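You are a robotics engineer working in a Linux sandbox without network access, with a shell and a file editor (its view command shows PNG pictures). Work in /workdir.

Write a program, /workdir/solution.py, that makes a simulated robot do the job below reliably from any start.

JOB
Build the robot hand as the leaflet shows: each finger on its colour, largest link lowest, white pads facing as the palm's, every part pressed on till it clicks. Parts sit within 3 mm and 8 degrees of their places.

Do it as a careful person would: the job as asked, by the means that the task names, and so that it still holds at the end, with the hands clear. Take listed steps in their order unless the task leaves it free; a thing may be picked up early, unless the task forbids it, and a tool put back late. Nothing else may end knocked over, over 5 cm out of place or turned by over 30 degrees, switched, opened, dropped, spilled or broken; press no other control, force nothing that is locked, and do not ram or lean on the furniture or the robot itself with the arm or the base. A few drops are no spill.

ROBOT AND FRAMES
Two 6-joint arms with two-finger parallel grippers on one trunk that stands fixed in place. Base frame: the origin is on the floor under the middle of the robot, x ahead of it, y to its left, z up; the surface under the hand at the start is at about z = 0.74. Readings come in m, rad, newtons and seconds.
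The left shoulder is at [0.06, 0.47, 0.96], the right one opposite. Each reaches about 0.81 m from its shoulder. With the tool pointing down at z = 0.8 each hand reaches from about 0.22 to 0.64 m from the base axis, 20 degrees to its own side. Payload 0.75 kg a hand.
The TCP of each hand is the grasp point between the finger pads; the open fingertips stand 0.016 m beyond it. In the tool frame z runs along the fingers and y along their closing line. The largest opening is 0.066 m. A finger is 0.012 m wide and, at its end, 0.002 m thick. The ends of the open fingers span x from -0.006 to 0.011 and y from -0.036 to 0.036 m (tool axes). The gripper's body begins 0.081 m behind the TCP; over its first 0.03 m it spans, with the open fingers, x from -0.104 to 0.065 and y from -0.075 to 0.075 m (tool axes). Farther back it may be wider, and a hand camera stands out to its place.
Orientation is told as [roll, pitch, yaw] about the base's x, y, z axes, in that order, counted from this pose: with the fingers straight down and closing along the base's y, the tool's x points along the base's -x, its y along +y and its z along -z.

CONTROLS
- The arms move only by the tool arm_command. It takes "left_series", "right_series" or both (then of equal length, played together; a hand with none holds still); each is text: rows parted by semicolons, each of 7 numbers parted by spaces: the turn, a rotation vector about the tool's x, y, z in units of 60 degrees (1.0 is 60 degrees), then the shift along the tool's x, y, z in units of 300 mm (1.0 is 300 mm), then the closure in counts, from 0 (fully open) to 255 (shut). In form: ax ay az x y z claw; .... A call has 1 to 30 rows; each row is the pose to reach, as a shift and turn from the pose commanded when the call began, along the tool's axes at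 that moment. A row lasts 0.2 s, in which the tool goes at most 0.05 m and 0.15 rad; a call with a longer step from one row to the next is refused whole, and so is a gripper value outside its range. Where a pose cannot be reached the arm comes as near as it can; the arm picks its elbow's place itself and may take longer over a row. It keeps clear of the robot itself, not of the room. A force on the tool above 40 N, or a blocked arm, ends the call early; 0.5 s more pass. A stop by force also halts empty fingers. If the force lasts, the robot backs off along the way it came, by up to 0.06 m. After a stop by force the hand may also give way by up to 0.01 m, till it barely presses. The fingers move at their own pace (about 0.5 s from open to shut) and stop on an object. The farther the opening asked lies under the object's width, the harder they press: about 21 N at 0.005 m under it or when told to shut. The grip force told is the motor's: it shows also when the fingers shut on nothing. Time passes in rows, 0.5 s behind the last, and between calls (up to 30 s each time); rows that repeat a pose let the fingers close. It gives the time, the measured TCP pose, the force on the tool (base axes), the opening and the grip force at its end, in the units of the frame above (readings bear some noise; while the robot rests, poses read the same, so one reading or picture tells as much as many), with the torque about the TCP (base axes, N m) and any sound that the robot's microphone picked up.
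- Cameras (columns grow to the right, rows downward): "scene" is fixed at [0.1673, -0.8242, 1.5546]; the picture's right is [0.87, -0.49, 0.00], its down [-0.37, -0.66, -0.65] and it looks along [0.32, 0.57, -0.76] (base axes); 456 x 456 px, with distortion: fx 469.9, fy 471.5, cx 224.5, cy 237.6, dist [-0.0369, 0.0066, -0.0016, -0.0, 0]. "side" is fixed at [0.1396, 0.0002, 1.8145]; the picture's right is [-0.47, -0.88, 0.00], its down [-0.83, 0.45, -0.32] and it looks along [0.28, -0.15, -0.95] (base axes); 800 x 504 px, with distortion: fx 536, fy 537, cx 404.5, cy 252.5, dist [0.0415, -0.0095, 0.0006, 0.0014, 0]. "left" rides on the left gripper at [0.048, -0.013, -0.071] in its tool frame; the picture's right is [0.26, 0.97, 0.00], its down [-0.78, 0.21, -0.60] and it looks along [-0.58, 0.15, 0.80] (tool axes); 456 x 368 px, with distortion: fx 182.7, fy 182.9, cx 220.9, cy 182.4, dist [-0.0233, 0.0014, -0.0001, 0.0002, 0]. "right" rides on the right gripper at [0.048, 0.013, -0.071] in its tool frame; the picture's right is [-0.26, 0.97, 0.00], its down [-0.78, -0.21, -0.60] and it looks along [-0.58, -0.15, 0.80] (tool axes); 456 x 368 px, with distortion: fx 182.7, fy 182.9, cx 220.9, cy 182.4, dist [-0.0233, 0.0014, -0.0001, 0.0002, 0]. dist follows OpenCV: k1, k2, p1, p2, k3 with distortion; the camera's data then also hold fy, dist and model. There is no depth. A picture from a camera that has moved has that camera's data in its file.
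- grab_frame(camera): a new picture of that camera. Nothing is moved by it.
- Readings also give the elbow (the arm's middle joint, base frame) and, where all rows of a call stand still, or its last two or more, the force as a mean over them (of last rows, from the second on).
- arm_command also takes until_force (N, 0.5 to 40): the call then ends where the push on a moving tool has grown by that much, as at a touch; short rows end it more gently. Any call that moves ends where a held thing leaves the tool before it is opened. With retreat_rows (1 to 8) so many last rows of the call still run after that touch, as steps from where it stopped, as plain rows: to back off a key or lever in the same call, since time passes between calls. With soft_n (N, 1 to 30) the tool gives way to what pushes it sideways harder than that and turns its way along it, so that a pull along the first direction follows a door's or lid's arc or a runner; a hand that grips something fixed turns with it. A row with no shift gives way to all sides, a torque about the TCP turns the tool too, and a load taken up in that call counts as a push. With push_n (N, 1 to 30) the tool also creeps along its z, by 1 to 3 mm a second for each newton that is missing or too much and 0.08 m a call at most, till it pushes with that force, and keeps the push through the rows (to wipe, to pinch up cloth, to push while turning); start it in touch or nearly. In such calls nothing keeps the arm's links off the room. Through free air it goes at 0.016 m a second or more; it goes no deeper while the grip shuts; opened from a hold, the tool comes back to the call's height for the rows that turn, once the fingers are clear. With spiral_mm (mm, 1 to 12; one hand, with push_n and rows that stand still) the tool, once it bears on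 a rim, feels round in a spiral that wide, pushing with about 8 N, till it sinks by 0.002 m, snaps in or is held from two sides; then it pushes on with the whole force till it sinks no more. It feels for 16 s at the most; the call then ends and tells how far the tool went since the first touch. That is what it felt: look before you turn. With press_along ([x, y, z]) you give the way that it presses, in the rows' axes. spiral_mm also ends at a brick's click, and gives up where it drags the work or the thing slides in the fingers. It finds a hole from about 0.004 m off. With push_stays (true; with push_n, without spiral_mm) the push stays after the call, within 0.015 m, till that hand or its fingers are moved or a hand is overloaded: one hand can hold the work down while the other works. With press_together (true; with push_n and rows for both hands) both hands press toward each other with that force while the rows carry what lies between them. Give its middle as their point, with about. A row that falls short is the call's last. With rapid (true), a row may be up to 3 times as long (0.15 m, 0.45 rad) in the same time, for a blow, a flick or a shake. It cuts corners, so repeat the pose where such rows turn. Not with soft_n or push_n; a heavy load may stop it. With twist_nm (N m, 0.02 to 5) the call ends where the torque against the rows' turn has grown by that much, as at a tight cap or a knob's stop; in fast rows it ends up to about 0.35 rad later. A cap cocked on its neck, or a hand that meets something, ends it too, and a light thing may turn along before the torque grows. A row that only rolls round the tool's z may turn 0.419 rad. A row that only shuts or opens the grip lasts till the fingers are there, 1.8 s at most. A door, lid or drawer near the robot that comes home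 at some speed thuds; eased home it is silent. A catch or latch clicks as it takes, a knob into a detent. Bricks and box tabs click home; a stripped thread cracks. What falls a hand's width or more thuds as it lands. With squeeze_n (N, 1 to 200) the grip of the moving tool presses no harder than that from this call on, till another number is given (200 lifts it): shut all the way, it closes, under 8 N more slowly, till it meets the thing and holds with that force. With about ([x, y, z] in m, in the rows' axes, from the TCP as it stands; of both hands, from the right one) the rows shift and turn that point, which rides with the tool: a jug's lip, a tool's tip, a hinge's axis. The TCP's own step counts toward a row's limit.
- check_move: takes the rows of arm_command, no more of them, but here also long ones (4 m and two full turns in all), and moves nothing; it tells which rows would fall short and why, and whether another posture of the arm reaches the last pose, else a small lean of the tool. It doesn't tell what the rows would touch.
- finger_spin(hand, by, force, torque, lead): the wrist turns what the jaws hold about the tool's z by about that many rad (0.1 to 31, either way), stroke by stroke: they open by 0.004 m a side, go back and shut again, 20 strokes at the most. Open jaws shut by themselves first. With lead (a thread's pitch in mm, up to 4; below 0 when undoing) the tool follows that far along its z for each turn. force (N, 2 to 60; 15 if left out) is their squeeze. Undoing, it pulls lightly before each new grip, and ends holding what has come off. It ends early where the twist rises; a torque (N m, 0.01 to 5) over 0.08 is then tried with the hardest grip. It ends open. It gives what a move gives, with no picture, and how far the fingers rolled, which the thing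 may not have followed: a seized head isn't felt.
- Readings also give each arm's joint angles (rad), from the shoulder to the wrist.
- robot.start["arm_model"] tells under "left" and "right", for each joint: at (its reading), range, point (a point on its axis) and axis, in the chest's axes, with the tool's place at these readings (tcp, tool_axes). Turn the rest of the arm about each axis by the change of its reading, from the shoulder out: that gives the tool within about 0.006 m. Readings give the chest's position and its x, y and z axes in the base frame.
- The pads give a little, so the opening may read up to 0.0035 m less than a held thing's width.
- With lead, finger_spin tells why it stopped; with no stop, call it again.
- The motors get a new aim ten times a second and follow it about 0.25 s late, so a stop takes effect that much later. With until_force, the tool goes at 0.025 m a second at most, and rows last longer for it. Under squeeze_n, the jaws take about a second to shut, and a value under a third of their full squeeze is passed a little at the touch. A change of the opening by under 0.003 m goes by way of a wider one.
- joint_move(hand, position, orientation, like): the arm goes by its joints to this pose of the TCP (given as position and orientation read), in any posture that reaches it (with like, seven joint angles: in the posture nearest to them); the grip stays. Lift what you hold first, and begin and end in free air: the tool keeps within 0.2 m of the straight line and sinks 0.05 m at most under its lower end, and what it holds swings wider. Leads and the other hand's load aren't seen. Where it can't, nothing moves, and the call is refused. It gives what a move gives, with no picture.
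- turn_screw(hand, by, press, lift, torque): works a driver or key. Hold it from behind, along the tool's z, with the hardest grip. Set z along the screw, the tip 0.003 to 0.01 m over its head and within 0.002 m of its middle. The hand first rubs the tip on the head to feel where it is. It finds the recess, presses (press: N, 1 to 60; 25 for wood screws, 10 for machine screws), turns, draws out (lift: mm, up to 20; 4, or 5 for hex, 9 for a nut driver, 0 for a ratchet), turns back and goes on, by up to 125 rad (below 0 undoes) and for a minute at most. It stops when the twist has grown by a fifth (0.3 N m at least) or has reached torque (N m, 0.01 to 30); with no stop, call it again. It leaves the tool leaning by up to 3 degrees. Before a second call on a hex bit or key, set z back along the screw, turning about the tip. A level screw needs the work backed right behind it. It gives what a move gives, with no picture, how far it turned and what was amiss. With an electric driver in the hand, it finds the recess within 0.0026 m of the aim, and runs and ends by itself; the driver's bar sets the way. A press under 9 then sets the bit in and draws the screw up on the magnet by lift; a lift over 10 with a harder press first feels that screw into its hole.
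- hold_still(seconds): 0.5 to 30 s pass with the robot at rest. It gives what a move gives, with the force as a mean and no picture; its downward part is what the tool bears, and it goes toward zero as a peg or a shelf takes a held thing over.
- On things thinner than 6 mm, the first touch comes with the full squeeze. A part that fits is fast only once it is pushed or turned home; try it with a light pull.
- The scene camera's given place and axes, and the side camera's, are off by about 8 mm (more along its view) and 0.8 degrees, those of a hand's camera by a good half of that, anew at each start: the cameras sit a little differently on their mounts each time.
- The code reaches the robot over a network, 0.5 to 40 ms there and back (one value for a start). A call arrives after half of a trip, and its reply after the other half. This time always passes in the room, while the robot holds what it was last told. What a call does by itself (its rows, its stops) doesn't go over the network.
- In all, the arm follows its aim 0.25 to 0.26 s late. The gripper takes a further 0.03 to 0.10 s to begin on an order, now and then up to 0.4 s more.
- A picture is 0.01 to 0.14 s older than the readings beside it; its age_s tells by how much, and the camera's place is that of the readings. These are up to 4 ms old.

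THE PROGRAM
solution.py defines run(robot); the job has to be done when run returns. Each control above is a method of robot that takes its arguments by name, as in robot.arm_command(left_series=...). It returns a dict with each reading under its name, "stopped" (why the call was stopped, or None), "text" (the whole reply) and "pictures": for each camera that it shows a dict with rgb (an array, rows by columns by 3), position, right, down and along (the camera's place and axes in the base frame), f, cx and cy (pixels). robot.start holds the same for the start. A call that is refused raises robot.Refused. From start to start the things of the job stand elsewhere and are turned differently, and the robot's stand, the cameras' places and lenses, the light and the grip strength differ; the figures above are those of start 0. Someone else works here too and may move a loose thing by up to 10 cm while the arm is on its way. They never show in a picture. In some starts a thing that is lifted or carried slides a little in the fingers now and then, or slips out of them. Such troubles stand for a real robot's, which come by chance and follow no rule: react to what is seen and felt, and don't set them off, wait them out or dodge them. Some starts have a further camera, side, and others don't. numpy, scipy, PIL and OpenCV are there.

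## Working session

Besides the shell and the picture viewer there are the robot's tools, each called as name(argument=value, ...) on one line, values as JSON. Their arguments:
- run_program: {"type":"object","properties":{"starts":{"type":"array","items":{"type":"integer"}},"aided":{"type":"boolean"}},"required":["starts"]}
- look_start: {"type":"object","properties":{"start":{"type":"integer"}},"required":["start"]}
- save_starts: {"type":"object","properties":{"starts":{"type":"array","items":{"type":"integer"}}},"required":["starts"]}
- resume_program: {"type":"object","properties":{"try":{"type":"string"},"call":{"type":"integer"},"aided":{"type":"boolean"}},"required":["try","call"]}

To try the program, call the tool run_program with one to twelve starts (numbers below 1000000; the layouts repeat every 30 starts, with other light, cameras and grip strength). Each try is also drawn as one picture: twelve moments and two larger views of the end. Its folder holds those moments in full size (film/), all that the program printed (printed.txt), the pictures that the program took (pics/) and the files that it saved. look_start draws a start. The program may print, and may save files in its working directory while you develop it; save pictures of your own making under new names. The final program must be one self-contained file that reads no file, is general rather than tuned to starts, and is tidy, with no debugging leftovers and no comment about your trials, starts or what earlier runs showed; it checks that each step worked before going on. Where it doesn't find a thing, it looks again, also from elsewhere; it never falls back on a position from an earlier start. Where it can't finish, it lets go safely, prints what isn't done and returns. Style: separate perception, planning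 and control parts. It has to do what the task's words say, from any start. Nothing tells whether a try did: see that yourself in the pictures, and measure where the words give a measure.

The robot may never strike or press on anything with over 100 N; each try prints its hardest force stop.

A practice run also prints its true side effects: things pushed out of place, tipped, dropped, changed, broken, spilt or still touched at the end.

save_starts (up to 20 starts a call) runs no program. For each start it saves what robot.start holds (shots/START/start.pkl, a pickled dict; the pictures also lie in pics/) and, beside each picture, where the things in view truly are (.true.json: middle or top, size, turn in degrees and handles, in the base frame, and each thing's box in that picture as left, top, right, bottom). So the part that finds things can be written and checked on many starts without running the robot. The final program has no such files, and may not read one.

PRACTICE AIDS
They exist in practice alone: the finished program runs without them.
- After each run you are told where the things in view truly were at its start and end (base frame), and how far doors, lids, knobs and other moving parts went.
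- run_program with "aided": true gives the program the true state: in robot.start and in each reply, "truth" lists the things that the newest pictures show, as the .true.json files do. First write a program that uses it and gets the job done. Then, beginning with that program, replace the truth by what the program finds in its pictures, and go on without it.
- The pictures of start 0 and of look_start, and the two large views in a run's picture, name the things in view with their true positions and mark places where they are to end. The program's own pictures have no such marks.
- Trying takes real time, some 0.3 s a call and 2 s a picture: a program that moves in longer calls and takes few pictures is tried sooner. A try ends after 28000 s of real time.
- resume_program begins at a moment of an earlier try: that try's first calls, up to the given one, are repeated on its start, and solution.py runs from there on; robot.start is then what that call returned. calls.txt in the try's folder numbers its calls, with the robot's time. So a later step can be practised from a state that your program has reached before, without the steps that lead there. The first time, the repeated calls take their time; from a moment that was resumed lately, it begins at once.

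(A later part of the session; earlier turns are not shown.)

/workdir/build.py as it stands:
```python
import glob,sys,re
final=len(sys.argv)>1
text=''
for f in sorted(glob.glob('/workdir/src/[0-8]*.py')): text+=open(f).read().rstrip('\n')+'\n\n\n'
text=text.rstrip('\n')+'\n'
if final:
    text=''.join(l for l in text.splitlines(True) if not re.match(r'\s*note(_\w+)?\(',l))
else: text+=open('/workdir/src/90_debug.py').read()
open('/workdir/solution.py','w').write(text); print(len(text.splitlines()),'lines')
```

run_program(starts=[520,508,302,370,365,347,401,402,403,404,405,406], aided=true)

```text
start 520: the program ran to its end; ended at 788 s after 455 calls; force stops 0; side effects: none; picture: runs/034_start520/film.png
truly, at the start (base frame, m): red knuckle middle [0.34, -0.342, 0.768], turned -71.0 degrees; red long link middle [0.281, -0.432, 0.763], turned -122.0 degrees; red short link middle [0.511, -0.222, 0.758], turned 157.0 degrees; fingertip middle [0.47, -0.142, 0.755], turned 172.0 degrees; green knuckle middle [0.315, 0.154, 0.768], turned 130.0 degrees; green long link middle [0.39, -0.638, 0.763], turned -81.0 degrees; green short link middle [0.362, -0.013, 0.758], turned 74.0 degrees; fingertip middle [0.436, -0.469, 0.755], turned 173.0 degrees; blue knuckle middle [0.218, -0.598, 0.768], turned -130.0 degrees; blue long link middle [0.487, -0.295, 0.763], turned -81.0 degrees; blue short link middle [0.387, 0.066, 0.758], turned -80.0 degrees; fingertip middle [0.302, -0.058, 0.755], turned 32.0 degrees; yellow knuckle middle [0.508, -0.047, 0.768], turned -51.0 degrees; yellow long link middle [0.457, -0.361, 0.763], turned -162.0 degrees; yellow short link middle [0.209, -0.194, 0.758], turned 130.0 degrees; fingertip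 middle [0.299, 0.22, 0.755], turned 95.0 degrees
truly, at the end (base frame, m): red knuckle middle [0.378, -0.108, 0.863], turned -90.0 degrees; red long link middle [0.378, -0.108, 0.904], turned -90.0 degrees; red short link middle [0.374, -0.108, 0.935], turned -90.0 degrees; fingertip middle [0.375, -0.16, 0.957], turned 152.0 degrees; green knuckle middle [0.378, -0.16, 0.864], turned -90.0 degrees; green long link middle [0.378, -0.16, 0.905], turned -90.0 degrees; green short link middle [0.374, -0.16, 0.935], turned -90.0 degrees; fingertip middle [0.375, -0.268, 0.914], turned -127.0 degrees; blue knuckle middle [0.378, -0.212, 0.863], turned -90.0 degrees; blue long link middle [0.378, -0.212, 0.904], turned -90.0 degrees; blue short link middle [0.374, -0.212, 0.935], turned -90.0 degrees; fingertip middle [0.375, -0.212, 0.957], turned -32.0 degrees; yellow knuckle middle [0.377, -0.268, 0.82], turned -89.0 degrees; yellow long link middle [0.377, -0.268, 0.861], turned -90.0 degrees; yellow short link middle [0.374, -0.268, 0.892], turned -91.0 degrees; fingertip middle [0.375, -0.108, 0.957], turned -130.0 degrees
The hand is built.

start 508: the program ran to its end; ended at 682 s after 398 calls; force stops 0; side effects: none; picture: runs/034_start508/film.png
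truly, at the start (base frame, m): red knuckle middle [0.422, -0.494, 0.768], turned -152.0 degrees; red long link middle [0.494, -0.446, 0.763], turned -73.0 degrees; red short link middle [0.24, -0.239, 0.758], turned 173.0 degrees; fingertip middle [0.328, 0.15, 0.755], turned -95.0 degrees; green knuckle middle [0.499, -0.266, 0.768], turned 89.0 degrees; green long link middle [0.263, -0.689, 0.763], turned 53.0 degrees; green short link middle [0.491, -0.061, 0.758], turned 98.0 degrees; fingertip middle [0.277, -0.322, 0.755], turned 27.0 degrees; blue knuckle middle [0.325, -0.391, 0.768], turned -129.0 degrees; blue long link middle [0.388, -0.083, 0.763], turned 41.0 degrees; blue short link middle [0.212, -0.157, 0.758], turned -114.0 degrees; fingertip middle [0.289, -0.182, 0.755], turned -83.0 degrees; yellow knuckle middle [0.276, 0.034, 0.768], turned 62.0 degrees; yellow long link middle [0.215, -0.534, 0.763], turned 67.0 degrees; yellow short link middle [0.3, -0.103, 0.758], turned 180.0 degrees; fingertip middle [0.49, -0.168, 0.755], turned -25.0 degrees
truly, at the end (base frame, m): red knuckle middle [0.377, -0.158, 0.864], turned -90.0 degrees; red long link middle [0.377, -0.158, 0.904], turned -90.0 degrees; red short link middle [0.374, -0.158, 0.935], turned -90.0 degrees; fingertip middle [0.375, -0.159, 0.957], turned 34.0 degrees; green knuckle middle [0.377, -0.21, 0.863], turned -90.0 degrees; green long link middle [0.377, -0.21, 0.904], turned -90.0 degrees; green short link middle [0.374, -0.21, 0.935], turned -90.0 degrees; fingertip middle [0.375, -0.262, 0.957], turned 91.0 degrees; blue knuckle middle [0.377, -0.262, 0.863], turned -90.0 degrees; blue long link middle [0.377, -0.262, 0.904], turned -90.0 degrees; blue short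 link middle [0.374, -0.262, 0.935], turned -89.0 degrees; fingertip middle [0.375, -0.21, 0.957], turned 110.0 degrees; yellow knuckle middle [0.377, -0.318, 0.82], turned -90.0 degrees; yellow long link middle [0.377, -0.318, 0.861], turned -90.0 degrees; yellow short link middle [0.374, -0.318, 0.892], turned -91.0 degrees; fingertip middle [0.375, -0.318, 0.914], turned -4.0 degrees
The hand is built.

start 302: the program ran to its end; ended at 1314 s after 705 calls; force stops 0; side effects: none; picture: runs/034_start302/film.png
truly, at the start (base frame, m): red knuckle middle [0.583, -0.237, 0.768], turned -70.0 degrees; red long link middle [0.314, -0.233, 0.763], turned 16.0 degrees; red short link middle [0.566, -0.3, 0.758], turned 100.0 degrees; fingertip middle [0.349, 0.044, 0.755], turned 129.0 degrees; green knuckle middle [0.481, 0.172, 0.768], turned -56.0 degrees; green long link middle [0.39, -0.303, 0.763], turned 130.0 degrees; green short link middle [0.379, -0.095, 0.758], turned 113.0 degrees; fingertip middle [0.425, -0.467, 0.755], turned -65.0 degrees; blue knuckle middle [0.371, -0.246, 0.768], turned -100.0 degrees; blue long link middle [0.326, -0.047, 0.763], turned 77.0 degrees; blue short link middle [0.591, -0.02, 0.758], turned -56.0 degrees; fingertip middle [0.382, 0.396, 0.755], turned 140.0 degrees; yellow knuckle middle [0.474, 0.303, 0.768], turned 141.0 degrees; yellow long link middle [0.306, -0.342, 0.763], turned 172.0 degrees; yellow short link middle [0.539, 0.174, 0.758], turned -166.0 degrees; fingertip middle [0.58, 0.095, 0.755], turned 94.0 degrees
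truly, at the end (base frame, m): red knuckle middle [0.477, 0.042, 0.864], turned -90.0 degrees; red long link middle [0.477, 0.042, 0.904], turned -91.0 degrees; red short link middle [0.474, 0.042, 0.935], turned -91.0 degrees; fingertip middle [0.475, 0.042, 0.957], turned -98.0 degrees; green knuckle middle [0.478, -0.01, 0.864], turned -90.0 degrees; green long link middle [0.478, -0.009, 0.905], turned -90.0 degrees; green short link middle [0.474, -0.009, 0.935], turned -90.0 degrees; fingertip middle [0.475, -0.118, 0.914], turned -16.0 degrees; blue knuckle middle [0.477, -0.062, 0.864], turned -90.0 degrees; blue long link middle [0.477, -0.061, 0.905], turned -90.0 degrees; blue short link middle [0.474, -0.061, 0.935], turned -90.0 degrees; fingertip middle [0.475, -0.06, 0.957], turned -44.0 degrees; yellow knuckle middle [0.478, -0.118, 0.821], turned -90.0 degrees; yellow long link middle [0.478, -0.118, 0.861], turned -90.0 degrees; yellow short link middle [0.474, -0.118, 0.892], turned -90.0 degrees; fingertip middle [0.475, -0.009, 0.957], turned 131.0 degrees
The hand is built.

start 370: the program ran to its end; ended at 803 s after 453 calls; force stops 0; side effects: none; picture: runs/034_start370/film.png
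truly, at the start (base frame, m): red knuckle middle [0.34, -0.342, 0.768], turned -71.0 degrees; red long link middle [0.281, -0.432, 0.763], turned -122.0 degrees; red short link middle [0.511, -0.222, 0.758], turned 157.0 degrees; fingertip middle [0.47, -0.142, 0.755], turned 172.0 degrees; green knuckle middle [0.315, 0.154, 0.768], turned 130.0 degrees; green long link middle [0.39, -0.638, 0.763], turned -81.0 degrees; green short link middle [0.362, -0.013, 0.758], turned 74.0 degrees; fingertip middle [0.436, -0.469, 0.755], turned 173.0 degrees; blue knuckle middle [0.218, -0.598, 0.768], turned -130.0 degrees; blue long link middle [0.487, -0.295, 0.763], turned -81.0 degrees; blue short link middle [0.387, 0.066, 0.758], turned -80.0 degrees; fingertip middle [0.302, -0.058, 0.755], turned 32.0 degrees; yellow knuckle middle [0.508, -0.047, 0.768], turned -51.0 degrees; yellow long link middle [0.457, -0.361, 0.763], turned -162.0 degrees; yellow short link middle [0.209, -0.194, 0.758], turned 130.0 degrees; fingertip middle [0.299, 0.22, 0.755], turned 95.0 degrees
truly, at the end (base frame, m): red knuckle middle [0.378, -0.108, 0.864], turned -90.0 degrees; red long link middle [0.378, -0.108, 0.904], turned -90.0 degrees; red short link middle [0.374, -0.108, 0.935], turned -90.0 degrees; fingertip middle [0.375, -0.16, 0.957], turned 138.0 degrees; green knuckle middle [0.377, -0.16, 0.864], turned -91.0 degrees; green long link middle [0.377, -0.16, 0.904], turned -90.0 degrees; green short link middle [0.374, -0.16, 0.935], turned -90.0 degrees; fingertip middle [0.375, -0.268, 0.914], turned -121.0 degrees; blue knuckle middle [0.378, -0.212, 0.864], turned -90.0 degrees; blue long link middle [0.378, -0.212, 0.904], turned -90.0 degrees; blue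 short link middle [0.374, -0.212, 0.935], turned -89.0 degrees; fingertip middle [0.375, -0.212, 0.957], turned -45.0 degrees; yellow knuckle middle [0.378, -0.268, 0.82], turned -89.0 degrees; yellow long link middle [0.378, -0.268, 0.861], turned -90.0 degrees; yellow short link middle [0.374, -0.268, 0.892], turned -90.0 degrees; fingertip middle [0.375, -0.108, 0.957], turned -133.0 degrees
The hand is built.

start 365: the program ran to its end; ended at 814 s after 459 calls; force stops 0; side effects: none; picture: runs/034_start365/film.png
truly, at the start (base frame, m): red knuckle middle [0.599, -0.344, 0.768], turned -72.0 degrees; red long link middle [0.358, -0.44, 0.763], turned 85.0 degrees; red short link middle [0.581, -0.151, 0.758], turned -58.0 degrees; fingertip middle [0.568, 0.171, 0.755], turned 109.0 degrees; green knuckle middle [0.446, 0.113, 0.768], turned 68.0 degrees; green long link middle [0.546, -0.285, 0.763], turned -65.0 degrees; green short link middle [0.347, 0.314, 0.758], turned -146.0 degrees; fingertip middle [0.359, -0.529, 0.755], turned -130.0 degrees; blue knuckle middle [0.531, -0.504, 0.768], turned 70.0 degrees; blue long link middle [0.524, -0.398, 0.763], turned -33.0 degrees; blue short link middle [0.268, 0.107, 0.758], turned -81.0 degrees; fingertip middle [0.325, 0.195, 0.755], turned -95.0 degrees; yellow knuckle middle [0.268, 0.168, 0.768], turned 175.0 degrees; yellow long link middle [0.478, -0.335, 0.763], turned -142.0 degrees; yellow short link middle [0.561, -0.051, 0.758], turned -76.0 degrees; fingertip middle [0.334, -0.241, 0.755], turned 122.0 degrees
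truly, at the end (base frame, m): red knuckle middle [0.427, -0.058, 0.863], turned -91.0 degrees; red long link middle [0.427, -0.058, 0.904], turned -91.0 degrees; red short link middle [0.424, -0.058, 0.935], turned -91.0 degrees; fingertip middle [0.425, -0.058, 0.957], turned 12.0 degrees; green knuckle middle [0.428, -0.11, 0.864], turned -90.0 degrees; green long link middle [0.428, -0.11, 0.905], turned -90.0 degrees; green short link middle [0.425, -0.11, 0.935], turned -91.0 degrees; fingertip middle [0.425, -0.218, 0.914], turned -167.0 degrees; blue knuckle middle [0.427, -0.162, 0.863], turned -91.0 degrees; blue long link middle [0.427, -0.162, 0.904], turned -91.0 degrees; blue short link middle [0.424, -0.162, 0.935], turned -91.0 degrees; fingertip middle [0.426, -0.11, 0.957], turned 96.0 degrees; yellow knuckle middle [0.427, -0.218, 0.82], turned -90.0 degrees; yellow long link middle [0.427, -0.218, 0.861], turned -90.0 degrees; yellow short link middle [0.424, -0.218, 0.892], turned -90.0 degrees; fingertip middle [0.425, -0.162, 0.957], turned 56.0 degrees
The hand is built.

start 347: the program ran to its end; ended at 712 s after 416 calls; force stops 0; side effects: none; picture: runs/034_start347/film.png
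truly, at the start (base frame, m): red knuckle middle [0.48, -0.286, 0.768], turned -156.0 degrees; red long link middle [0.346, -0.371, 0.763], turned -39.0 degrees; red short link middle [0.485, -0.439, 0.758], turned -90.0 degrees; fingertip middle [0.397, 0.243, 0.755], turned 2.0 degrees; green knuckle middle [0.381, 0.017, 0.768], turned 152.0 degrees; green long link middle [0.263, -0.23, 0.763], turned -61.0 degrees; green short link middle [0.346, 0.191, 0.758], turned 43.0 degrees; fingertip middle [0.318, -0.591, 0.755], turned 11.0 degrees; blue knuckle middle [0.368, -0.463, 0.768], turned -110.0 degrees; blue long link middle [0.405, -0.306, 0.763], turned -20.0 degrees; blue short link middle [0.452, 0.046, 0.758], turned 170.0 degrees; fingertip middle [0.571, -0.085, 0.755], turned -169.0 degrees; yellow knuckle middle [0.433, 0.107, 0.768], turned -71.0 degrees; yellow long link middle [0.344, -0.282, 0.763], turned -11.0 degrees; yellow short link middle [0.238, 0.036, 0.758], turned -110.0 degrees; fingertip middle [0.558, 0.006, 0.755], turned 15.0 degrees
truly, at the end (base frame, m): red knuckle middle [0.377, -0.058, 0.863], turned -90.0 degrees; red long link middle [0.377, -0.058, 0.904], turned -90.0 degrees; red short link middle [0.374, -0.058, 0.935], turned -90.0 degrees; fingertip middle [0.375, -0.111, 0.957], turned -139.0 degrees; green knuckle middle [0.377, -0.11, 0.864], turned -91.0 degrees; green long link middle [0.378, -0.111, 0.905], turned -91.0 degrees; green short link middle [0.374, -0.111, 0.935], turned -91.0 degrees; fingertip middle [0.375, -0.218, 0.914], turned 88.0 degrees; blue knuckle middle [0.377, -0.162, 0.863], turned -90.0 degrees; blue long link middle [0.377, -0.162, 0.904], turned -90.0 degrees; blue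 short link middle [0.374, -0.162, 0.935], turned -90.0 degrees; fingertip middle [0.375, -0.162, 0.957], turned 102.0 degrees; yellow knuckle middle [0.377, -0.218, 0.82], turned -90.0 degrees; yellow long link middle [0.377, -0.218, 0.861], turned -90.0 degrees; yellow short link middle [0.374, -0.218, 0.892], turned -90.0 degrees; fingertip middle [0.375, -0.058, 0.957], turned -94.0 degrees
The hand is built.

start 401: the program ran to its end; ended at 709 s after 423 calls; force stops 0; side effects: none; picture: runs/034_start401/film.png
truly, at the start (base frame, m): red knuckle middle [0.274, -0.217, 0.768], turned 133.0 degrees; red long link middle [0.354, -0.302, 0.763], turned -14.0 degrees; red short link middle [0.5, -0.246, 0.758], turned -125.0 degrees; fingertip middle [0.271, -0.062, 0.755], turned -54.0 degrees; green knuckle middle [0.532, -0.15, 0.768], turned -161.0 degrees; green long link middle [0.522, -0.487, 0.763], turned 12.0 degrees; green short link middle [0.547, 0.165, 0.758], turned 150.0 degrees; fingertip middle [0.411, -0.35, 0.755], turned 52.0 degrees; blue knuckle middle [0.266, -0.341, 0.768], turned 103.0 degrees; blue long link middle [0.45, -0.525, 0.763], turned 93.0 degrees; blue short link middle [0.445, 0.096, 0.758], turned 64.0 degrees; fingertip middle [0.367, 0.029, 0.755], turned -153.0 degrees; yellow knuckle middle [0.323, 0.169, 0.768], turned 149.0 degrees; yellow long link middle [0.363, -0.579, 0.763], turned -159.0 degrees; yellow short link middle [0.533, -0.084, 0.758], turned -56.0 degrees; fingertip middle [0.298, -0.01, 0.755], turned -58.0 degrees
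truly, at the end (base frame, m): red knuckle middle [0.427, -0.058, 0.864], turned -90.0 degrees; red long link middle [0.427, -0.058, 0.904], turned -90.0 degrees; red short link middle [0.424, -0.058, 0.935], turned -90.0 degrees; fingertip middle [0.425, -0.163, 0.957], turned -113.0 degrees; green knuckle middle [0.427, -0.11, 0.864], turned -90.0 degrees; green long link middle [0.428, -0.109, 0.905], turned -90.0 degrees; green short link middle [0.424, -0.109, 0.935], turned -90.0 degrees; fingertip middle [0.425, -0.218, 0.914], turned 103.0 degrees; blue knuckle middle [0.427, -0.162, 0.864], turned -90.0 degrees; blue long link middle [0.427, -0.162, 0.905], turned -90.0 degrees; blue short link middle [0.424, -0.163, 0.935], turned -90.0 degrees; fingertip middle [0.425, -0.059, 0.957], turned -155.0 degrees; yellow knuckle middle [0.427, -0.218, 0.82], turned -90.0 degrees; yellow long link middle [0.427, -0.218, 0.861], turned -90.0 degrees; yellow short link middle [0.424, -0.218, 0.892], turned -90.0 degrees; fingertip middle [0.425, -0.109, 0.957], turned -86.0 degrees
The hand is built.

start 402: the program ran to its end; ended at 793 s after 457 calls; force stops 0; side effects: none; picture: runs/034_start402/film.png
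truly, at the start (base frame, m): red knuckle middle [0.26, -0.267, 0.768], turned 41.0 degrees; red long link middle [0.243, -0.086, 0.763], turned -3.0 degrees; red short link middle [0.325, -0.165, 0.758], turned 83.0 degrees; fingertip middle [0.286, 0.075, 0.755], turned 107.0 degrees; green knuckle middle [0.454, -0.234, 0.768], turned 55.0 degrees; green long link middle [0.39, -0.251, 0.763], turned -100.0 degrees; green short link middle [0.566, -0.072, 0.758], turned -1.0 degrees; fingertip middle [0.226, -0.199, 0.755], turned -138.0 degrees; blue knuckle middle [0.49, -0.327, 0.768], turned 156.0 degrees; blue long link middle [0.395, -0.309, 0.763], turned 51.0 degrees; blue short link middle [0.461, 0.136, 0.758], turned 0.0 degrees; fingertip middle [0.384, 0.162, 0.755], turned -164.0 degrees; yellow knuckle middle [0.35, 0.399, 0.768], turned -27.0 degrees; yellow long link middle [0.406, -0.389, 0.763], turned -131.0 degrees; yellow short link middle [0.352, 0.063, 0.758], turned -82.0 degrees; fingertip middle [0.459, -0.173, 0.755], turned -165.0 degrees
truly, at the end (base frame, m): red knuckle middle [0.377, -0.008, 0.863], turned -90.0 degrees; red long link middle [0.377, -0.008, 0.904], turned -91.0 degrees; red short link middle [0.374, -0.008, 0.935], turned -90.0 degrees; fingertip middle [0.375, -0.112, 0.957], turned -29.0 degrees; green knuckle middle [0.378, -0.06, 0.864], turned -90.0 degrees; green long link middle [0.378, -0.06, 0.905], turned -90.0 degrees; green short link middle [0.374, -0.061, 0.935], turned -90.0 degrees; fingertip middle [0.375, -0.008, 0.957], turned 163.0 degrees; blue knuckle middle [0.377, -0.112, 0.864], turned -90.0 degrees; blue long link middle [0.377, -0.112, 0.905], turned -90.0 degrees; blue short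 link middle [0.374, -0.112, 0.935], turned -90.0 degrees; fingertip middle [0.375, -0.061, 0.957], turned 47.0 degrees; yellow knuckle middle [0.377, -0.168, 0.82], turned -90.0 degrees; yellow long link middle [0.377, -0.168, 0.861], turned -90.0 degrees; yellow short link middle [0.374, -0.168, 0.892], turned -89.0 degrees; fingertip middle [0.375, -0.168, 0.914], turned 131.0 degrees
The hand is built.

start 403: the program ran to its end; ended at 819 s after 482 calls; force stops 0; side effects: none; picture: runs/034_start403/film.png
truly, at the start (base frame, m): red knuckle middle [0.338, -0.25, 0.768], turned -171.0 degrees; red long link middle [0.303, -0.476, 0.763], turned -53.0 degrees; red short link middle [0.45, -0.504, 0.758], turned -72.0 degrees; fingertip middle [0.371, 0.042, 0.755], turned 102.0 degrees; green knuckle middle [0.618, 0.171, 0.768], turned -117.0 degrees; green long link middle [0.478, -0.409, 0.763], turned 154.0 degrees; green short link middle [0.341, 0.158, 0.758], turned 99.0 degrees; fingertip middle [0.519, -0.339, 0.755], turned -101.0 degrees; blue knuckle middle [0.47, -0.586, 0.768], turned 15.0 degrees; blue long link middle [0.484, 0.056, 0.763], turned -59.0 degrees; blue short link middle [0.588, -0.066, 0.758], turned -146.0 degrees; fingertip middle [0.511, 0.314, 0.755], turned 156.0 degrees; yellow knuckle middle [0.455, 0.193, 0.768], turned 77.0 degrees; yellow long link middle [0.38, -0.326, 0.763], turned 168.0 degrees; yellow short link middle [0.298, 0.09, 0.758], turned 28.0 degrees; fingertip middle [0.321, 0.216, 0.755], turned -120.0 degrees
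truly, at the end (base frame, m): red knuckle middle [0.478, -0.058, 0.864], turned -90.0 degrees; red long link middle [0.478, -0.058, 0.904], turned -90.0 degrees; red short link middle [0.474, -0.058, 0.935], turned -89.0 degrees; fingertip middle [0.475, -0.162, 0.957], turned 73.0 degrees; green knuckle middle [0.477, -0.11, 0.864], turned -90.0 degrees; green long link middle [0.477, -0.11, 0.905], turned -90.0 degrees; green short link middle [0.474, -0.11, 0.935], turned -90.0 degrees; fingertip middle [0.475, -0.218, 0.914], turned -166.0 degrees; blue knuckle middle [0.478, -0.162, 0.863], turned -90.0 degrees; blue long link middle [0.478, -0.162, 0.904], turned -90.0 degrees; blue short link middle [0.474, -0.162, 0.935], turned -90.0 degrees; fingertip middle [0.475, -0.058, 0.957], turned 10.0 degrees; yellow knuckle middle [0.478, -0.218, 0.82], turned -90.0 degrees; yellow long link middle [0.478, -0.218, 0.861], turned -90.0 degrees; yellow short link middle [0.474, -0.218, 0.892], turned -90.0 degrees; fingertip middle [0.475, -0.11, 0.957], turned -19.0 degrees
The hand is built.

start 404: the program ran to its end; ended at 742 s after 431 calls; force stops 0; side effects: none; picture: runs/034_start404/film.png
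truly, at the start (base frame, m): red knuckle middle [0.582, -0.153, 0.768], turned -125.0 degrees; red long link middle [0.413, -0.532, 0.763], turned -89.0 degrees; red short link middle [0.512, -0.133, 0.758], turned 113.0 degrees; fingertip middle [0.481, 0.04, 0.755], turned -106.0 degrees; green knuckle middle [0.396, 0.156, 0.768], turned -67.0 degrees; green long link middle [0.372, -0.242, 0.763], turned 127.0 degrees; green short link middle [0.574, 0.067, 0.758], turned 75.0 degrees; fingertip middle [0.43, -0.405, 0.755], turned 111.0 degrees; blue knuckle middle [0.304, -0.069, 0.768], turned 101.0 degrees; blue long link middle [0.366, -0.414, 0.763], turned -7.0 degrees; blue short link middle [0.537, -0.088, 0.758], turned -76.0 degrees; fingertip middle [0.349, 0.041, 0.755], turned -88.0 degrees; yellow knuckle middle [0.35, 0.268, 0.768], turned 79.0 degrees; yellow long link middle [0.381, -0.341, 0.763], turned 163.0 degrees; yellow short link middle [0.305, -0.224, 0.758], turned -91.0 degrees; fingertip middle [0.312, -0.011, 0.755], turned 29.0 degrees
truly, at the end (base frame, m): red knuckle middle [0.427, -0.058, 0.864], turned -91.0 degrees; red long link middle [0.427, -0.058, 0.904], turned -91.0 degrees; red short link middle [0.424, -0.058, 0.935], turned -90.0 degrees; fingertip middle [0.425, -0.058, 0.957], turned 102.0 degrees; green knuckle middle [0.428, -0.11, 0.864], turned -90.0 degrees; green long link middle [0.428, -0.11, 0.905], turned -90.0 degrees; green short link middle [0.424, -0.11, 0.935], turned -90.0 degrees; fingertip middle [0.425, -0.162, 0.957], turned 101.0 degrees; blue knuckle middle [0.427, -0.162, 0.864], turned -90.0 degrees; blue long link middle [0.428, -0.162, 0.905], turned -90.0 degrees; blue short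 link middle [0.424, -0.162, 0.935], turned -90.0 degrees; fingertip middle [0.426, -0.111, 0.957], turned -68.0 degrees; yellow knuckle middle [0.427, -0.218, 0.82], turned -90.0 degrees; yellow long link middle [0.427, -0.218, 0.861], turned -89.0 degrees; yellow short link middle [0.424, -0.218, 0.892], turned -90.0 degrees; fingertip middle [0.425, -0.218, 0.914], turned 36.0 degrees
The hand is built.

start 405: the program ran to its end; ended at 791 s after 443 calls; force stops 0; side effects: none; picture: runs/034_start405/film.png
truly, at the start (base frame, m): red knuckle middle [0.338, -0.117, 0.768], turned -3.0 degrees; red long link middle [0.405, -0.118, 0.763], turned 9.0 degrees; red short link middle [0.543, 0.053, 0.758], turned 43.0 degrees; fingertip middle [0.646, 0.252, 0.755], turned 74.0 degrees; green knuckle middle [0.34, 0.38, 0.768], turned 70.0 degrees; green long link middle [0.456, -0.117, 0.763], turned -77.0 degrees; green short link middle [0.345, 0.284, 0.758], turned 31.0 degrees; fingertip middle [0.348, -0.364, 0.755], turned -144.0 degrees; blue knuckle middle [0.436, -0.277, 0.768], turned 67.0 degrees; blue long link middle [0.505, -0.315, 0.763], turned -3.0 degrees; blue short link middle [0.307, 0.178, 0.758], turned 96.0 degrees; fingertip middle [0.461, 0.176, 0.755], turned -163.0 degrees; yellow knuckle middle [0.401, 0.185, 0.768], turned -107.0 degrees; yellow long link middle [0.352, -0.305, 0.763], turned 26.0 degrees; yellow short link middle [0.524, 0.156, 0.758], turned -104.0 degrees; fingertip middle [0.239, 0.081, 0.755], turned -110.0 degrees
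truly, at the end (base frame, m): red knuckle middle [0.428, 0.092, 0.864], turned -90.0 degrees; red long link middle [0.427, 0.092, 0.905], turned -90.0 degrees; red short link middle [0.424, 0.092, 0.935], turned -90.0 degrees; fingertip middle [0.425, -0.012, 0.957], turned -24.0 degrees; green knuckle middle [0.428, 0.04, 0.863], turned -90.0 degrees; green long link middle [0.428, 0.04, 0.904], turned -91.0 degrees; green short link middle [0.424, 0.04, 0.935], turned -90.0 degrees; fingertip middle [0.425, -0.069, 0.914], turned 97.0 degrees; blue knuckle middle [0.427, -0.012, 0.863], turned -89.0 degrees; blue long link middle [0.428, -0.012, 0.904], turned -90.0 degrees; blue short link middle [0.424, -0.012, 0.935], turned -91.0 degrees; fingertip middle [0.425, 0.092, 0.957], turned 8.0 degrees; yellow knuckle middle [0.427, -0.068, 0.821], turned -90.0 degrees; yellow long link middle [0.427, -0.068, 0.862], turned -90.0 degrees; yellow short link middle [0.424, -0.068, 0.892], turned -90.0 degrees; fingertip middle [0.425, 0.04, 0.957], turned 78.0 degrees
The hand is built.

start 406: the program ran to its end; ended at 850 s after 501 calls; force stops 0; side effects: none; picture: runs/034_start406/film.png
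truly, at the start (base frame, m): red knuckle middle [0.475, -0.14, 0.768], turned -171.0 degrees; red long link middle [0.426, -0.528, 0.763], turned -140.0 degrees; red short link middle [0.453, -0.465, 0.758], turned 88.0 degrees; fingertip middle [0.295, -0.002, 0.755], turned 58.0 degrees; green knuckle middle [0.389, 0.027, 0.768], turned 174.0 degrees; green long link middle [0.521, -0.382, 0.763], turned 15.0 degrees; green short link middle [0.521, 0.094, 0.758], turned -95.0 degrees; fingertip middle [0.441, -0.349, 0.755], turned -23.0 degrees; blue knuckle middle [0.538, -0.195, 0.768], turned -36.0 degrees; blue long link middle [0.332, -0.254, 0.763], turned 49.0 degrees; blue short link middle [0.401, 0.176, 0.758], turned 5.0 degrees; fingertip middle [0.245, -0.126, 0.755], turned 110.0 degrees; yellow knuckle middle [0.308, 0.102, 0.768], turned 82.0 degrees; yellow long link middle [0.321, -0.568, 0.763], turned 69.0 degrees; yellow short link middle [0.292, 0.219, 0.758], turned -115.0 degrees; fingertip middle [0.25, -0.255, 0.755], turned -56.0 degrees
truly, at the end (base frame, m): red knuckle middle [0.377, -0.058, 0.863], turned -90.0 degrees; red long link middle [0.377, -0.058, 0.904], turned -90.0 degrees; red short link middle [0.374, -0.058, 0.935], turned -90.0 degrees; fingertip middle [0.375, -0.162, 0.957], turned -7.0 degrees; green knuckle middle [0.378, -0.11, 0.864], turned -90.0 degrees; green long link middle [0.378, -0.11, 0.905], turned -91.0 degrees; green short link middle [0.374, -0.11, 0.935], turned -90.0 degrees; fingertip middle [0.375, -0.218, 0.914], turned -1.0 degrees; blue knuckle middle [0.377, -0.162, 0.864], turned -90.0 degrees; blue long link middle [0.377, -0.162, 0.905], turned -89.0 degrees; blue short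 link middle [0.374, -0.162, 0.935], turned -90.0 degrees; fingertip middle [0.375, -0.11, 0.957], turned 113.0 degrees; yellow knuckle middle [0.377, -0.218, 0.821], turned -90.0 degrees; yellow long link middle [0.377, -0.218, 0.861], turned -90.0 degrees; yellow short link middle [0.374, -0.218, 0.892], turned -90.0 degrees; fingertip middle [0.375, -0.058, 0.957], turned -87.0 degrees
The hand is built.
```

```bash
cd /workdir; for d in runs/034_*; do echo "== $d"; grep -E "MISHAP|retry|replanned|doubt|gone|LYING" $d/log.txt | cut -c1-140 | head -24; done; grep -E "STEP|MISHAP|lean" runs/034_start302/log.txt | cut -c1-125
```

```text
== runs/034_start302
 315 154.1 c67 p25 replanned (False, np.float64(3.998049363505354))
 661 312.5 c162 p36 MISHAP the jaws came down on something
1029 478.9 c260 p47 MISHAP stopped in row 11 (right hand): the held thing left the tool; the commanded pose is now the measured one
1039 484.0 c265 p48 gone green short link [380.8 -99.1 758. ] 14.38
1117 520.0 c277 p53 STEP red long link right relay cost 8.7 face -180 tilt -90 h 24 [ 332.9 -135.9  752.8] ASKEW [-0.0, -1.0, 0.0] LYING [0.
1194 561.4 c296 p57 STEP red long link right final cost 1.7 face 0 tilt 42 h 21 [ 428.7 -361.8  753.7]  LYING [0. 0. 0. 0.]
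1320 627.6 c336 p61 doubt yellow short link True True 0.96
1328 631.2 c338 p62 gone yellow short link [309.9 -59.9 755.7] 20.36
1835 861.7 c474 p80 retry 0.14 [-0.   0.   0.1]
1859 869.6 c480 p81 retry -3.04 [ 0.8 -0.1 -3. ]
1882 877.5 c486 p82 retry 0.25 [ 0.4 -1.   0.2]
1921 890.9 c495 p83 replanned (False, np.float64(3.97258145578841))
2257 1054.3 c574 p98 replanned (True, np.float64(0.5866146211782675))
2313 1072.3 c586 p100 retry 1.68 [-2.2  1.5  1.5]
2364 1091.5 c598 p101 replanned (False, np.float64(5.5263340575038225))
2617 1225.0 c662 p112 STEP fingertip right relay cost 6.6 face -180 tilt 30 h 12 [ 391.4 -356.7  752. ]  LYING [0. 0. 0. 0.]
== runs/034_start347
== runs/034_start365
 655 321.7 c168 p35 MISHAP stopped in row 9 (right hand): the held thing left the tool; the commanded pose is now the measured one
1019 484.2 c275 p49 doubt blue short link False True 0.93
1065 505.7 c288 p53 replanned (True, np.float64(0.6054324319226495))
== runs/034_start370
 332 162.7 c76 p33 doubt yellow short link False True 0.94
 380 191.6 c89 p36 MISHAP stopped in row 7 (right hand): the held thing left the tool; the commanded pose is now the measured one
 522 258.6 c128 p42 doubt blue knuckle False True 0.86
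1036 496.3 c276 p59 gone yellow short link [ 213.6 -199.3  755.6] 3.58
1190 573.4 c313 p67 replanned (True, np.float64(1.0547541647894498))
== runs/034_start401
1419 668.7 c403 p63 replanned (True, np.float64(0.5721633446961252))
== runs/034_start402
1351 619.9 c368 p72 replanned (True, np.float64(0.4305113483993142))
== runs/034_start403
 301 153.9 c69 p24 doubt yellow knuckle False True 0.98
 574 275.6 c142 p35 gone green knuckle [310.1 -81.3 768.5] 5.13
 688 328.5 c180 p40 retry -0.55 [-0.4  1.4 -0.5]
1266 614.2 c363 p59 doubt red short link False True 0.90
== runs/034_start404
 842 395.4 c223 p38 doubt yellow short link False True 0.97
== runs/034_start405
 426 205.6 c98 p29 gone blue knuckle [ 441.1 -280.2  768.5] 1.80
== runs/034_start406
 232 113.5 c49 p21 gone yellow knuckle [308.8 104.9 768.5] 2.20
 240 116.9 c51 p22 gone yellow knuckle [356.  115.  768.5] 3.76
 284 139.0 c63 p24 replanned (True, np.float64(0.45379300879947715))
 801 374.2 c212 p41 doubt yellow short link False True 1.00
 896 420.2 c239 p46 MISHAP stopped in row 9 (right hand): the held thing left the tool; the commanded pose is now the measured one
 991 465.3 c265 p52 retry 0.93 [-0.7 -1.7  0.9]
1013 473.0 c271 p53 retry 1.13 [ 1.8 -1.3  1.1]
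1038 483.4 c279 p54 retry 0.80 [-2.2  0.9  0.8]
1066 493.8 c287 p55 retry 1.17 [-0.7 -3.4  1.2]
1091 504.2 c294 p56 replanned (False, np.float64(4.024216867271241))
1234 577.7 c333 p65 doubt yellow short link False True 0.96
== runs/034_start508
 771 352.9 c197 p43 replanned (True, np.float64(0.023328815736429732))
== runs/034_start520
 397 192.3 c101 p37 doubt blue knuckle False True 0.94
 571 275.4 c150 p44 MISHAP the jaws did not meet the part's width
 590 282.1 c155 p45 gone red knuckle [ 343.5 -363.3  767.6] 16.08
 974 455.2 c258 p60 doubt yellow short link False True 0.93
 287 142.1 c60 p24 STEP blue short link right relay cost 8.5 face 90 tilt -33 h 17 [596.1 -24.9 757.8] ASKEW [-0.98, 0.0, 0.2
 357 173.8 c77 p27 STEP yellow knuckle left relay cost 3.4 face 90 tilt -0 h 27 [481.6 298.1 766.4]  upright [  0.  -90.  -51
 412 200.2 c92 p29 STEP yellow knuckle right final cost 0.3 face -180 tilt -30 h 27 [356.9 115.  766.6]  upright [  0. -90. -
 475 229.6 c112 p31 STEP blue knuckle right final cost -0.0 face 90 tilt -15 h 27 [ 371.9 -249.2  767.4]  upright [  0. -90. 
 559 269.5 c135 p34 STEP green knuckle left final cost 1.2 face 0 tilt -30 h 27 [487.4 166.1 767.3]  upright [  0. -90. -90. 
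 654 308.1 c159 p36 STEP red knuckle right final cost 1.5 face -180 tilt -30 h 27 [ 582.9 -242.6  767.8]  upright [  0. -90. 
 661 312.5 c162 p36 MISHAP the jaws came down on something
 710 330.9 c171 p39 STEP red knuckle right final cost 1.6 face 0 tilt 30 h 27 [ 583.  -243.5  767.3]  upright [  0.  -90.  -8
 787 366.7 c192 p41 STEP yellow long link right final cost -0.2 face -180 tilt -0 h 21 [ 305.4 -345.3  762.5]  upright [  0. 
 847 391.9 c210 p43 STEP blue long link right final cost 0.1 face 0 tilt 15 h 21 [328.4 -49.5 762. ]  upright [  0.  -90.  -5
 915 427.5 c230 p45 STEP green long link right final cost 0.6 face 0 tilt 30 h 21 [ 389.9 -307.3  763.7]  upright [  0.  -90.
1008 468.9 c254 p47 STEP red long link right final cost 1.3 face 0 tilt 42 h 21 [ 313.6 -236.4  763.2]  upright [  0.  -90.  
1029 478.9 c260 p47 MISHAP stopped in row 11 (right hand): the held thing left the tool; the commanded pose is now the measur
1117 520.0 c277 p53 STEP red long link right relay cost 8.7 face -180 tilt -90 h 24 [ 332.9 -135.9  752.8] ASKEW [-0.0, -1.0,
1194 561.4 c296 p57 STEP red long link right final cost 1.7 face 0 tilt 42 h 21 [ 428.7 -361.8  753.7]  LYING [0. 0. 0. 0.]
1270 599.8 c319 p59 STEP yellow short link left relay cost 2.9 face 90 tilt -15 h 14 [545.5 165.8 756. ]  upright [  0.  -68.
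1354 645.7 c344 p65 STEP yellow short link right final cost -0.3 face -180 tilt -0 h 14 [ 303.4 -107.9  756.7]  upright [  0.
1430 675.9 c366 p67 STEP blue short link right final cost 0.2 face -180 tilt -15 h 14 [ 509.9 -237.8  757.2]  upright [  0.  
1501 706.9 c387 p69 STEP green short link right final cost 0.8 face 0 tilt 30 h 14 [404.2 -28.8 758.4]  upright [  0.  -68.2 
1577 747.6 c411 p71 STEP red short link right final cost 2.1 face -180 tilt -42 h 19 [ 565.7 -307.9  758.3]  upright [  0.  -
1647 781.7 c430 p73 STEP fingertip right final cost -0.1 face 90 tilt -0 h 12 [ 422.4 -471.7  754.7]  upright [0. 0. 0. 0.]
1764 833.6 c458 p78 STEP fingertip right final cost 2.5 face -180 tilt 42 h 16 [352.   41.3 754.5]  upright [0. 0. 0. 0.]
2006 931.6 c510 p87 lean red [-0.2 -0.3] az-119 [0.7 1.2] 60 az-149 [0.4 0.2] 35 az156 [-0.5 -0.4] 103
2006 931.6 c510 p87 lean green [0.4 0.3] az-128 [0.6 0.7] 58 az-164 [0.3 0.2] 62 az138 [ 0.8 -0.1] 111
2006 931.6 c510 p87 lean blue [2.1 6.3] az-143 [0.2 5.2] 59 az177 [3.9 6.5] 95 az126 [4.7 2.2] 51
2006 931.6 c510 p87 lean yellow [-0.  -1.3] az-169 [-0.2 -1.6] 91 az158 [-0.2 -0.9] 107 az118 [ 0.1 -2.1] 57
2006 931.6 c510 p87 STEP blue short link right final cost 1.9 face -180 tilt -15 h 14 [475.5 -67.  936.2]  upright [  0.  -71
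2097 975.1 c532 p91 lean red [-0.3 -0.4] az-93 [ 0.2 -0.3] 12 az-149 [0.6 0.3] 36 az155 [-0.6 -0.4] 106
2097 975.1 c532 p91 lean green [0.6 0.3] az-93 [ 0.7 -0.5] 44 az-165 [0.4 0.5] 60 az137 [ 0.8 -0.1] 110
2097 975.1 c532 p91 lean blue [-0.5 -0.4] az-94 [-0.3  0.6] 108 az177 [-0.1 -0.4] 90 az125 [ 0.2 -1.9] 69
2097 975.1 c532 p91 lean yellow [ 0.2 -0.2] az-98 [ 0.2 -0.8] 116 az158 [ 0.2 -0. ] 108 az117 [ 0.3 -1.1] 53
2134 997.8 c542 p95 STEP fingertip left final cost 1.8 face -180 tilt 42 h 16 [391.5 391.8 754.3]  upright [0. 0. 0. 0.]
2224 1037.7 c563 p97 STEP fingertip left final cost 1.0 face 0 tilt -30 h 16 [584.2  89.3 755.4]  upright [0. 0. 0. 0.]
2422 1124.2 c613 p105 lean red [ 0.4 -0.1] az-92 [-0.3 -9.2] 5 az-149 [ 0.5 -0.3] 37 az154 [0.1 0.1] 111
2422 1124.2 c613 p105 lean green [ 1.2 -3.1] az-93 [1.2 9.8] 1 az-165 [ 1.3 -3.1] 60 az136 [ 1.2 -3.1] 109
2422 1124.2 c613 p105 lean blue [-0.3  1.4] az-94 [-0.4  2.8] 118 az176 [-0.2  1.4] 102 az125 [ 0.8 -0.2] 107
2422 1124.2 c613 p105 lean yellow [ 0.3 -1. ] az-96 [ 0.4 -1.7] 92 az157 [-0.6 -0.6] 109 az117 [-0.1 -0.3] 53
2422 1124.2 c613 p105 STEP green short link right final cost 2.4 face -180 tilt -30 h 14 [476.2 -15.  936.2]  upright [  0.  
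2526 1176.7 c637 p109 lean red [-0.2 -0.2] az-93 [ 1.  -0.3] 5 az-148 [0.1 0.3] 36 az156 [-0.1 -0.4] 106
2526 1176.7 c637 p109 lean green [ 0.5 -0.6] az-93 [ -0.1 -10. ] 2 az-164 [-0.  -0.9] 63 az137 [ 0.3 -0.3] 110
2526 1176.7 c637 p109 lean blue [-0.4  1.3] az-95 [-0.3  2.6] 117 az177 [-0.1  1.4] 109 az126 [ 0.9 -0.7] 110
2526 1176.7 c637 p109 lean yellow [ 0.2 -1.1] az-98 [ 0.3 -1.4] 112 az158 [-0.6 -0.8] 107 az118 [ 0.3 -1. ] 54
2542 1189.6 c640 p110 STEP fingertip right final cost 1.7 face 90 tilt -30 h 16 [349.5  81.3 753.9]  upright [0. 0. 0. 0.]
2617 1225.0 c662 p112 STEP fingertip right relay cost 6.6 face -180 tilt 30 h 12 [ 391.4 -356.7  752. ]  LYING [0. 0. 0. 0.]
2670 1257.3 c679 p115 STEP fingertip left final cost 1.8 face -180 tilt 30 h 16 [312.6 119.8 754.1]  upright [0. 0. 0. 0.]
2773 1308.2 c704 p119 lean red [-0.2 -0.5] az-94 [ 0.9 -9.5] 14 az-148 [0.8 0.7] 60 az149 [-0.6 -0.5] 117
2773 1308.2 c704 p119 lean green [ 0.4 -0. ] az-94 [ 0.4 -0.9] 8 az-164 [ 0.1 -0.1] 77 az135 [ 0.5 -0.2] 99
2773 1308.2 c704 p119 lean blue [-0.4  0.8] az-96 [-0.4  2.4] 112 az177 [-0.5  0.7] 97 az126 [ 1.  -1.2] 77
2773 1308.2 c704 p119 lean yellow [ 0.4 -0.8] az-99 [ 0.4 -1.1] 129 az157 [-0.7 -0.2] 100 az119 [ 0.6 -1.6] 48
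```

```bash
cd /workdir; python build.py final; python lint.py; cp solution.py backup/final_b.py; rm -rf backup/src_final_b; cp -r src backup/src_final_b; diff backup/final_a.py solution.py; md5sum solution.py
```

```text
2243 lines
used once: ['__str__', 'run', 'NOTHING']
undefined: set()
attributes never read: set()
long lines: []
849a850,854
> def is_there(view, part, others):
>     """Whether the view shows the part's outline where it should be."""
>     return fit_resting(view, *part.body, others, shifts(0.005))[1] > 0.75
> 
> 
1008c1013
<             self.merge(part, 0.018 + 0.03 * length(part.centre - view.eye))
---
>             self.merge(part, view, hand)
1012c1017,1027
<     def merge(self, part, reach):
---
>     def forget_doubles(self, part):
>         """Forgets the parts of this one's colour that cannot be where they were seen, since it is there."""
>         self.loose = [other for other in self.loose
>                       if other is part or other.colour != part.colour or length(other.centre - part.centre) > 0.016]
> 
>     def merge(self, part, view, hand):
>         """Enters a part that the view shows. One look overrules a study only if the studied outline is not there."""
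>         def off(other):
>             """Measured at the other's height, since a lying part can pass for an upright one on its line of sight."""
>             return length(view.at_height(unit(part.centre - view.eye), other.centre[2]) - other.centre)
> 
1014c1029
<             return length((part.centre - other.centre)[:2]) - 0.01 * (str(other) == str(part))
---
>             return off(other) - 0.01 * (str(other) == str(part))
1018c1033
<         if known is None or apart(known) > reach:
---
>         if known is None or apart(known) > 0.018 + 0.03 * length(part.centre - view.eye):
1030c1045,1046
<         elif known.studied and known.colour == part.colour and length((part.centre - known.centre)[:2]) < 0.012:
---
>         elif known.studied and (known.colour == part.colour and off(known) < 0.012
>                                 or better and is_there(view, known, hand + self.bodies(but=known))):
1856a1873
>             self.bench.forget_doubles(part)
1932a1950
>         part.doubtful = share < 0.3
c222fbf08e808b6ba55c79a40bf50621  solution.py
```

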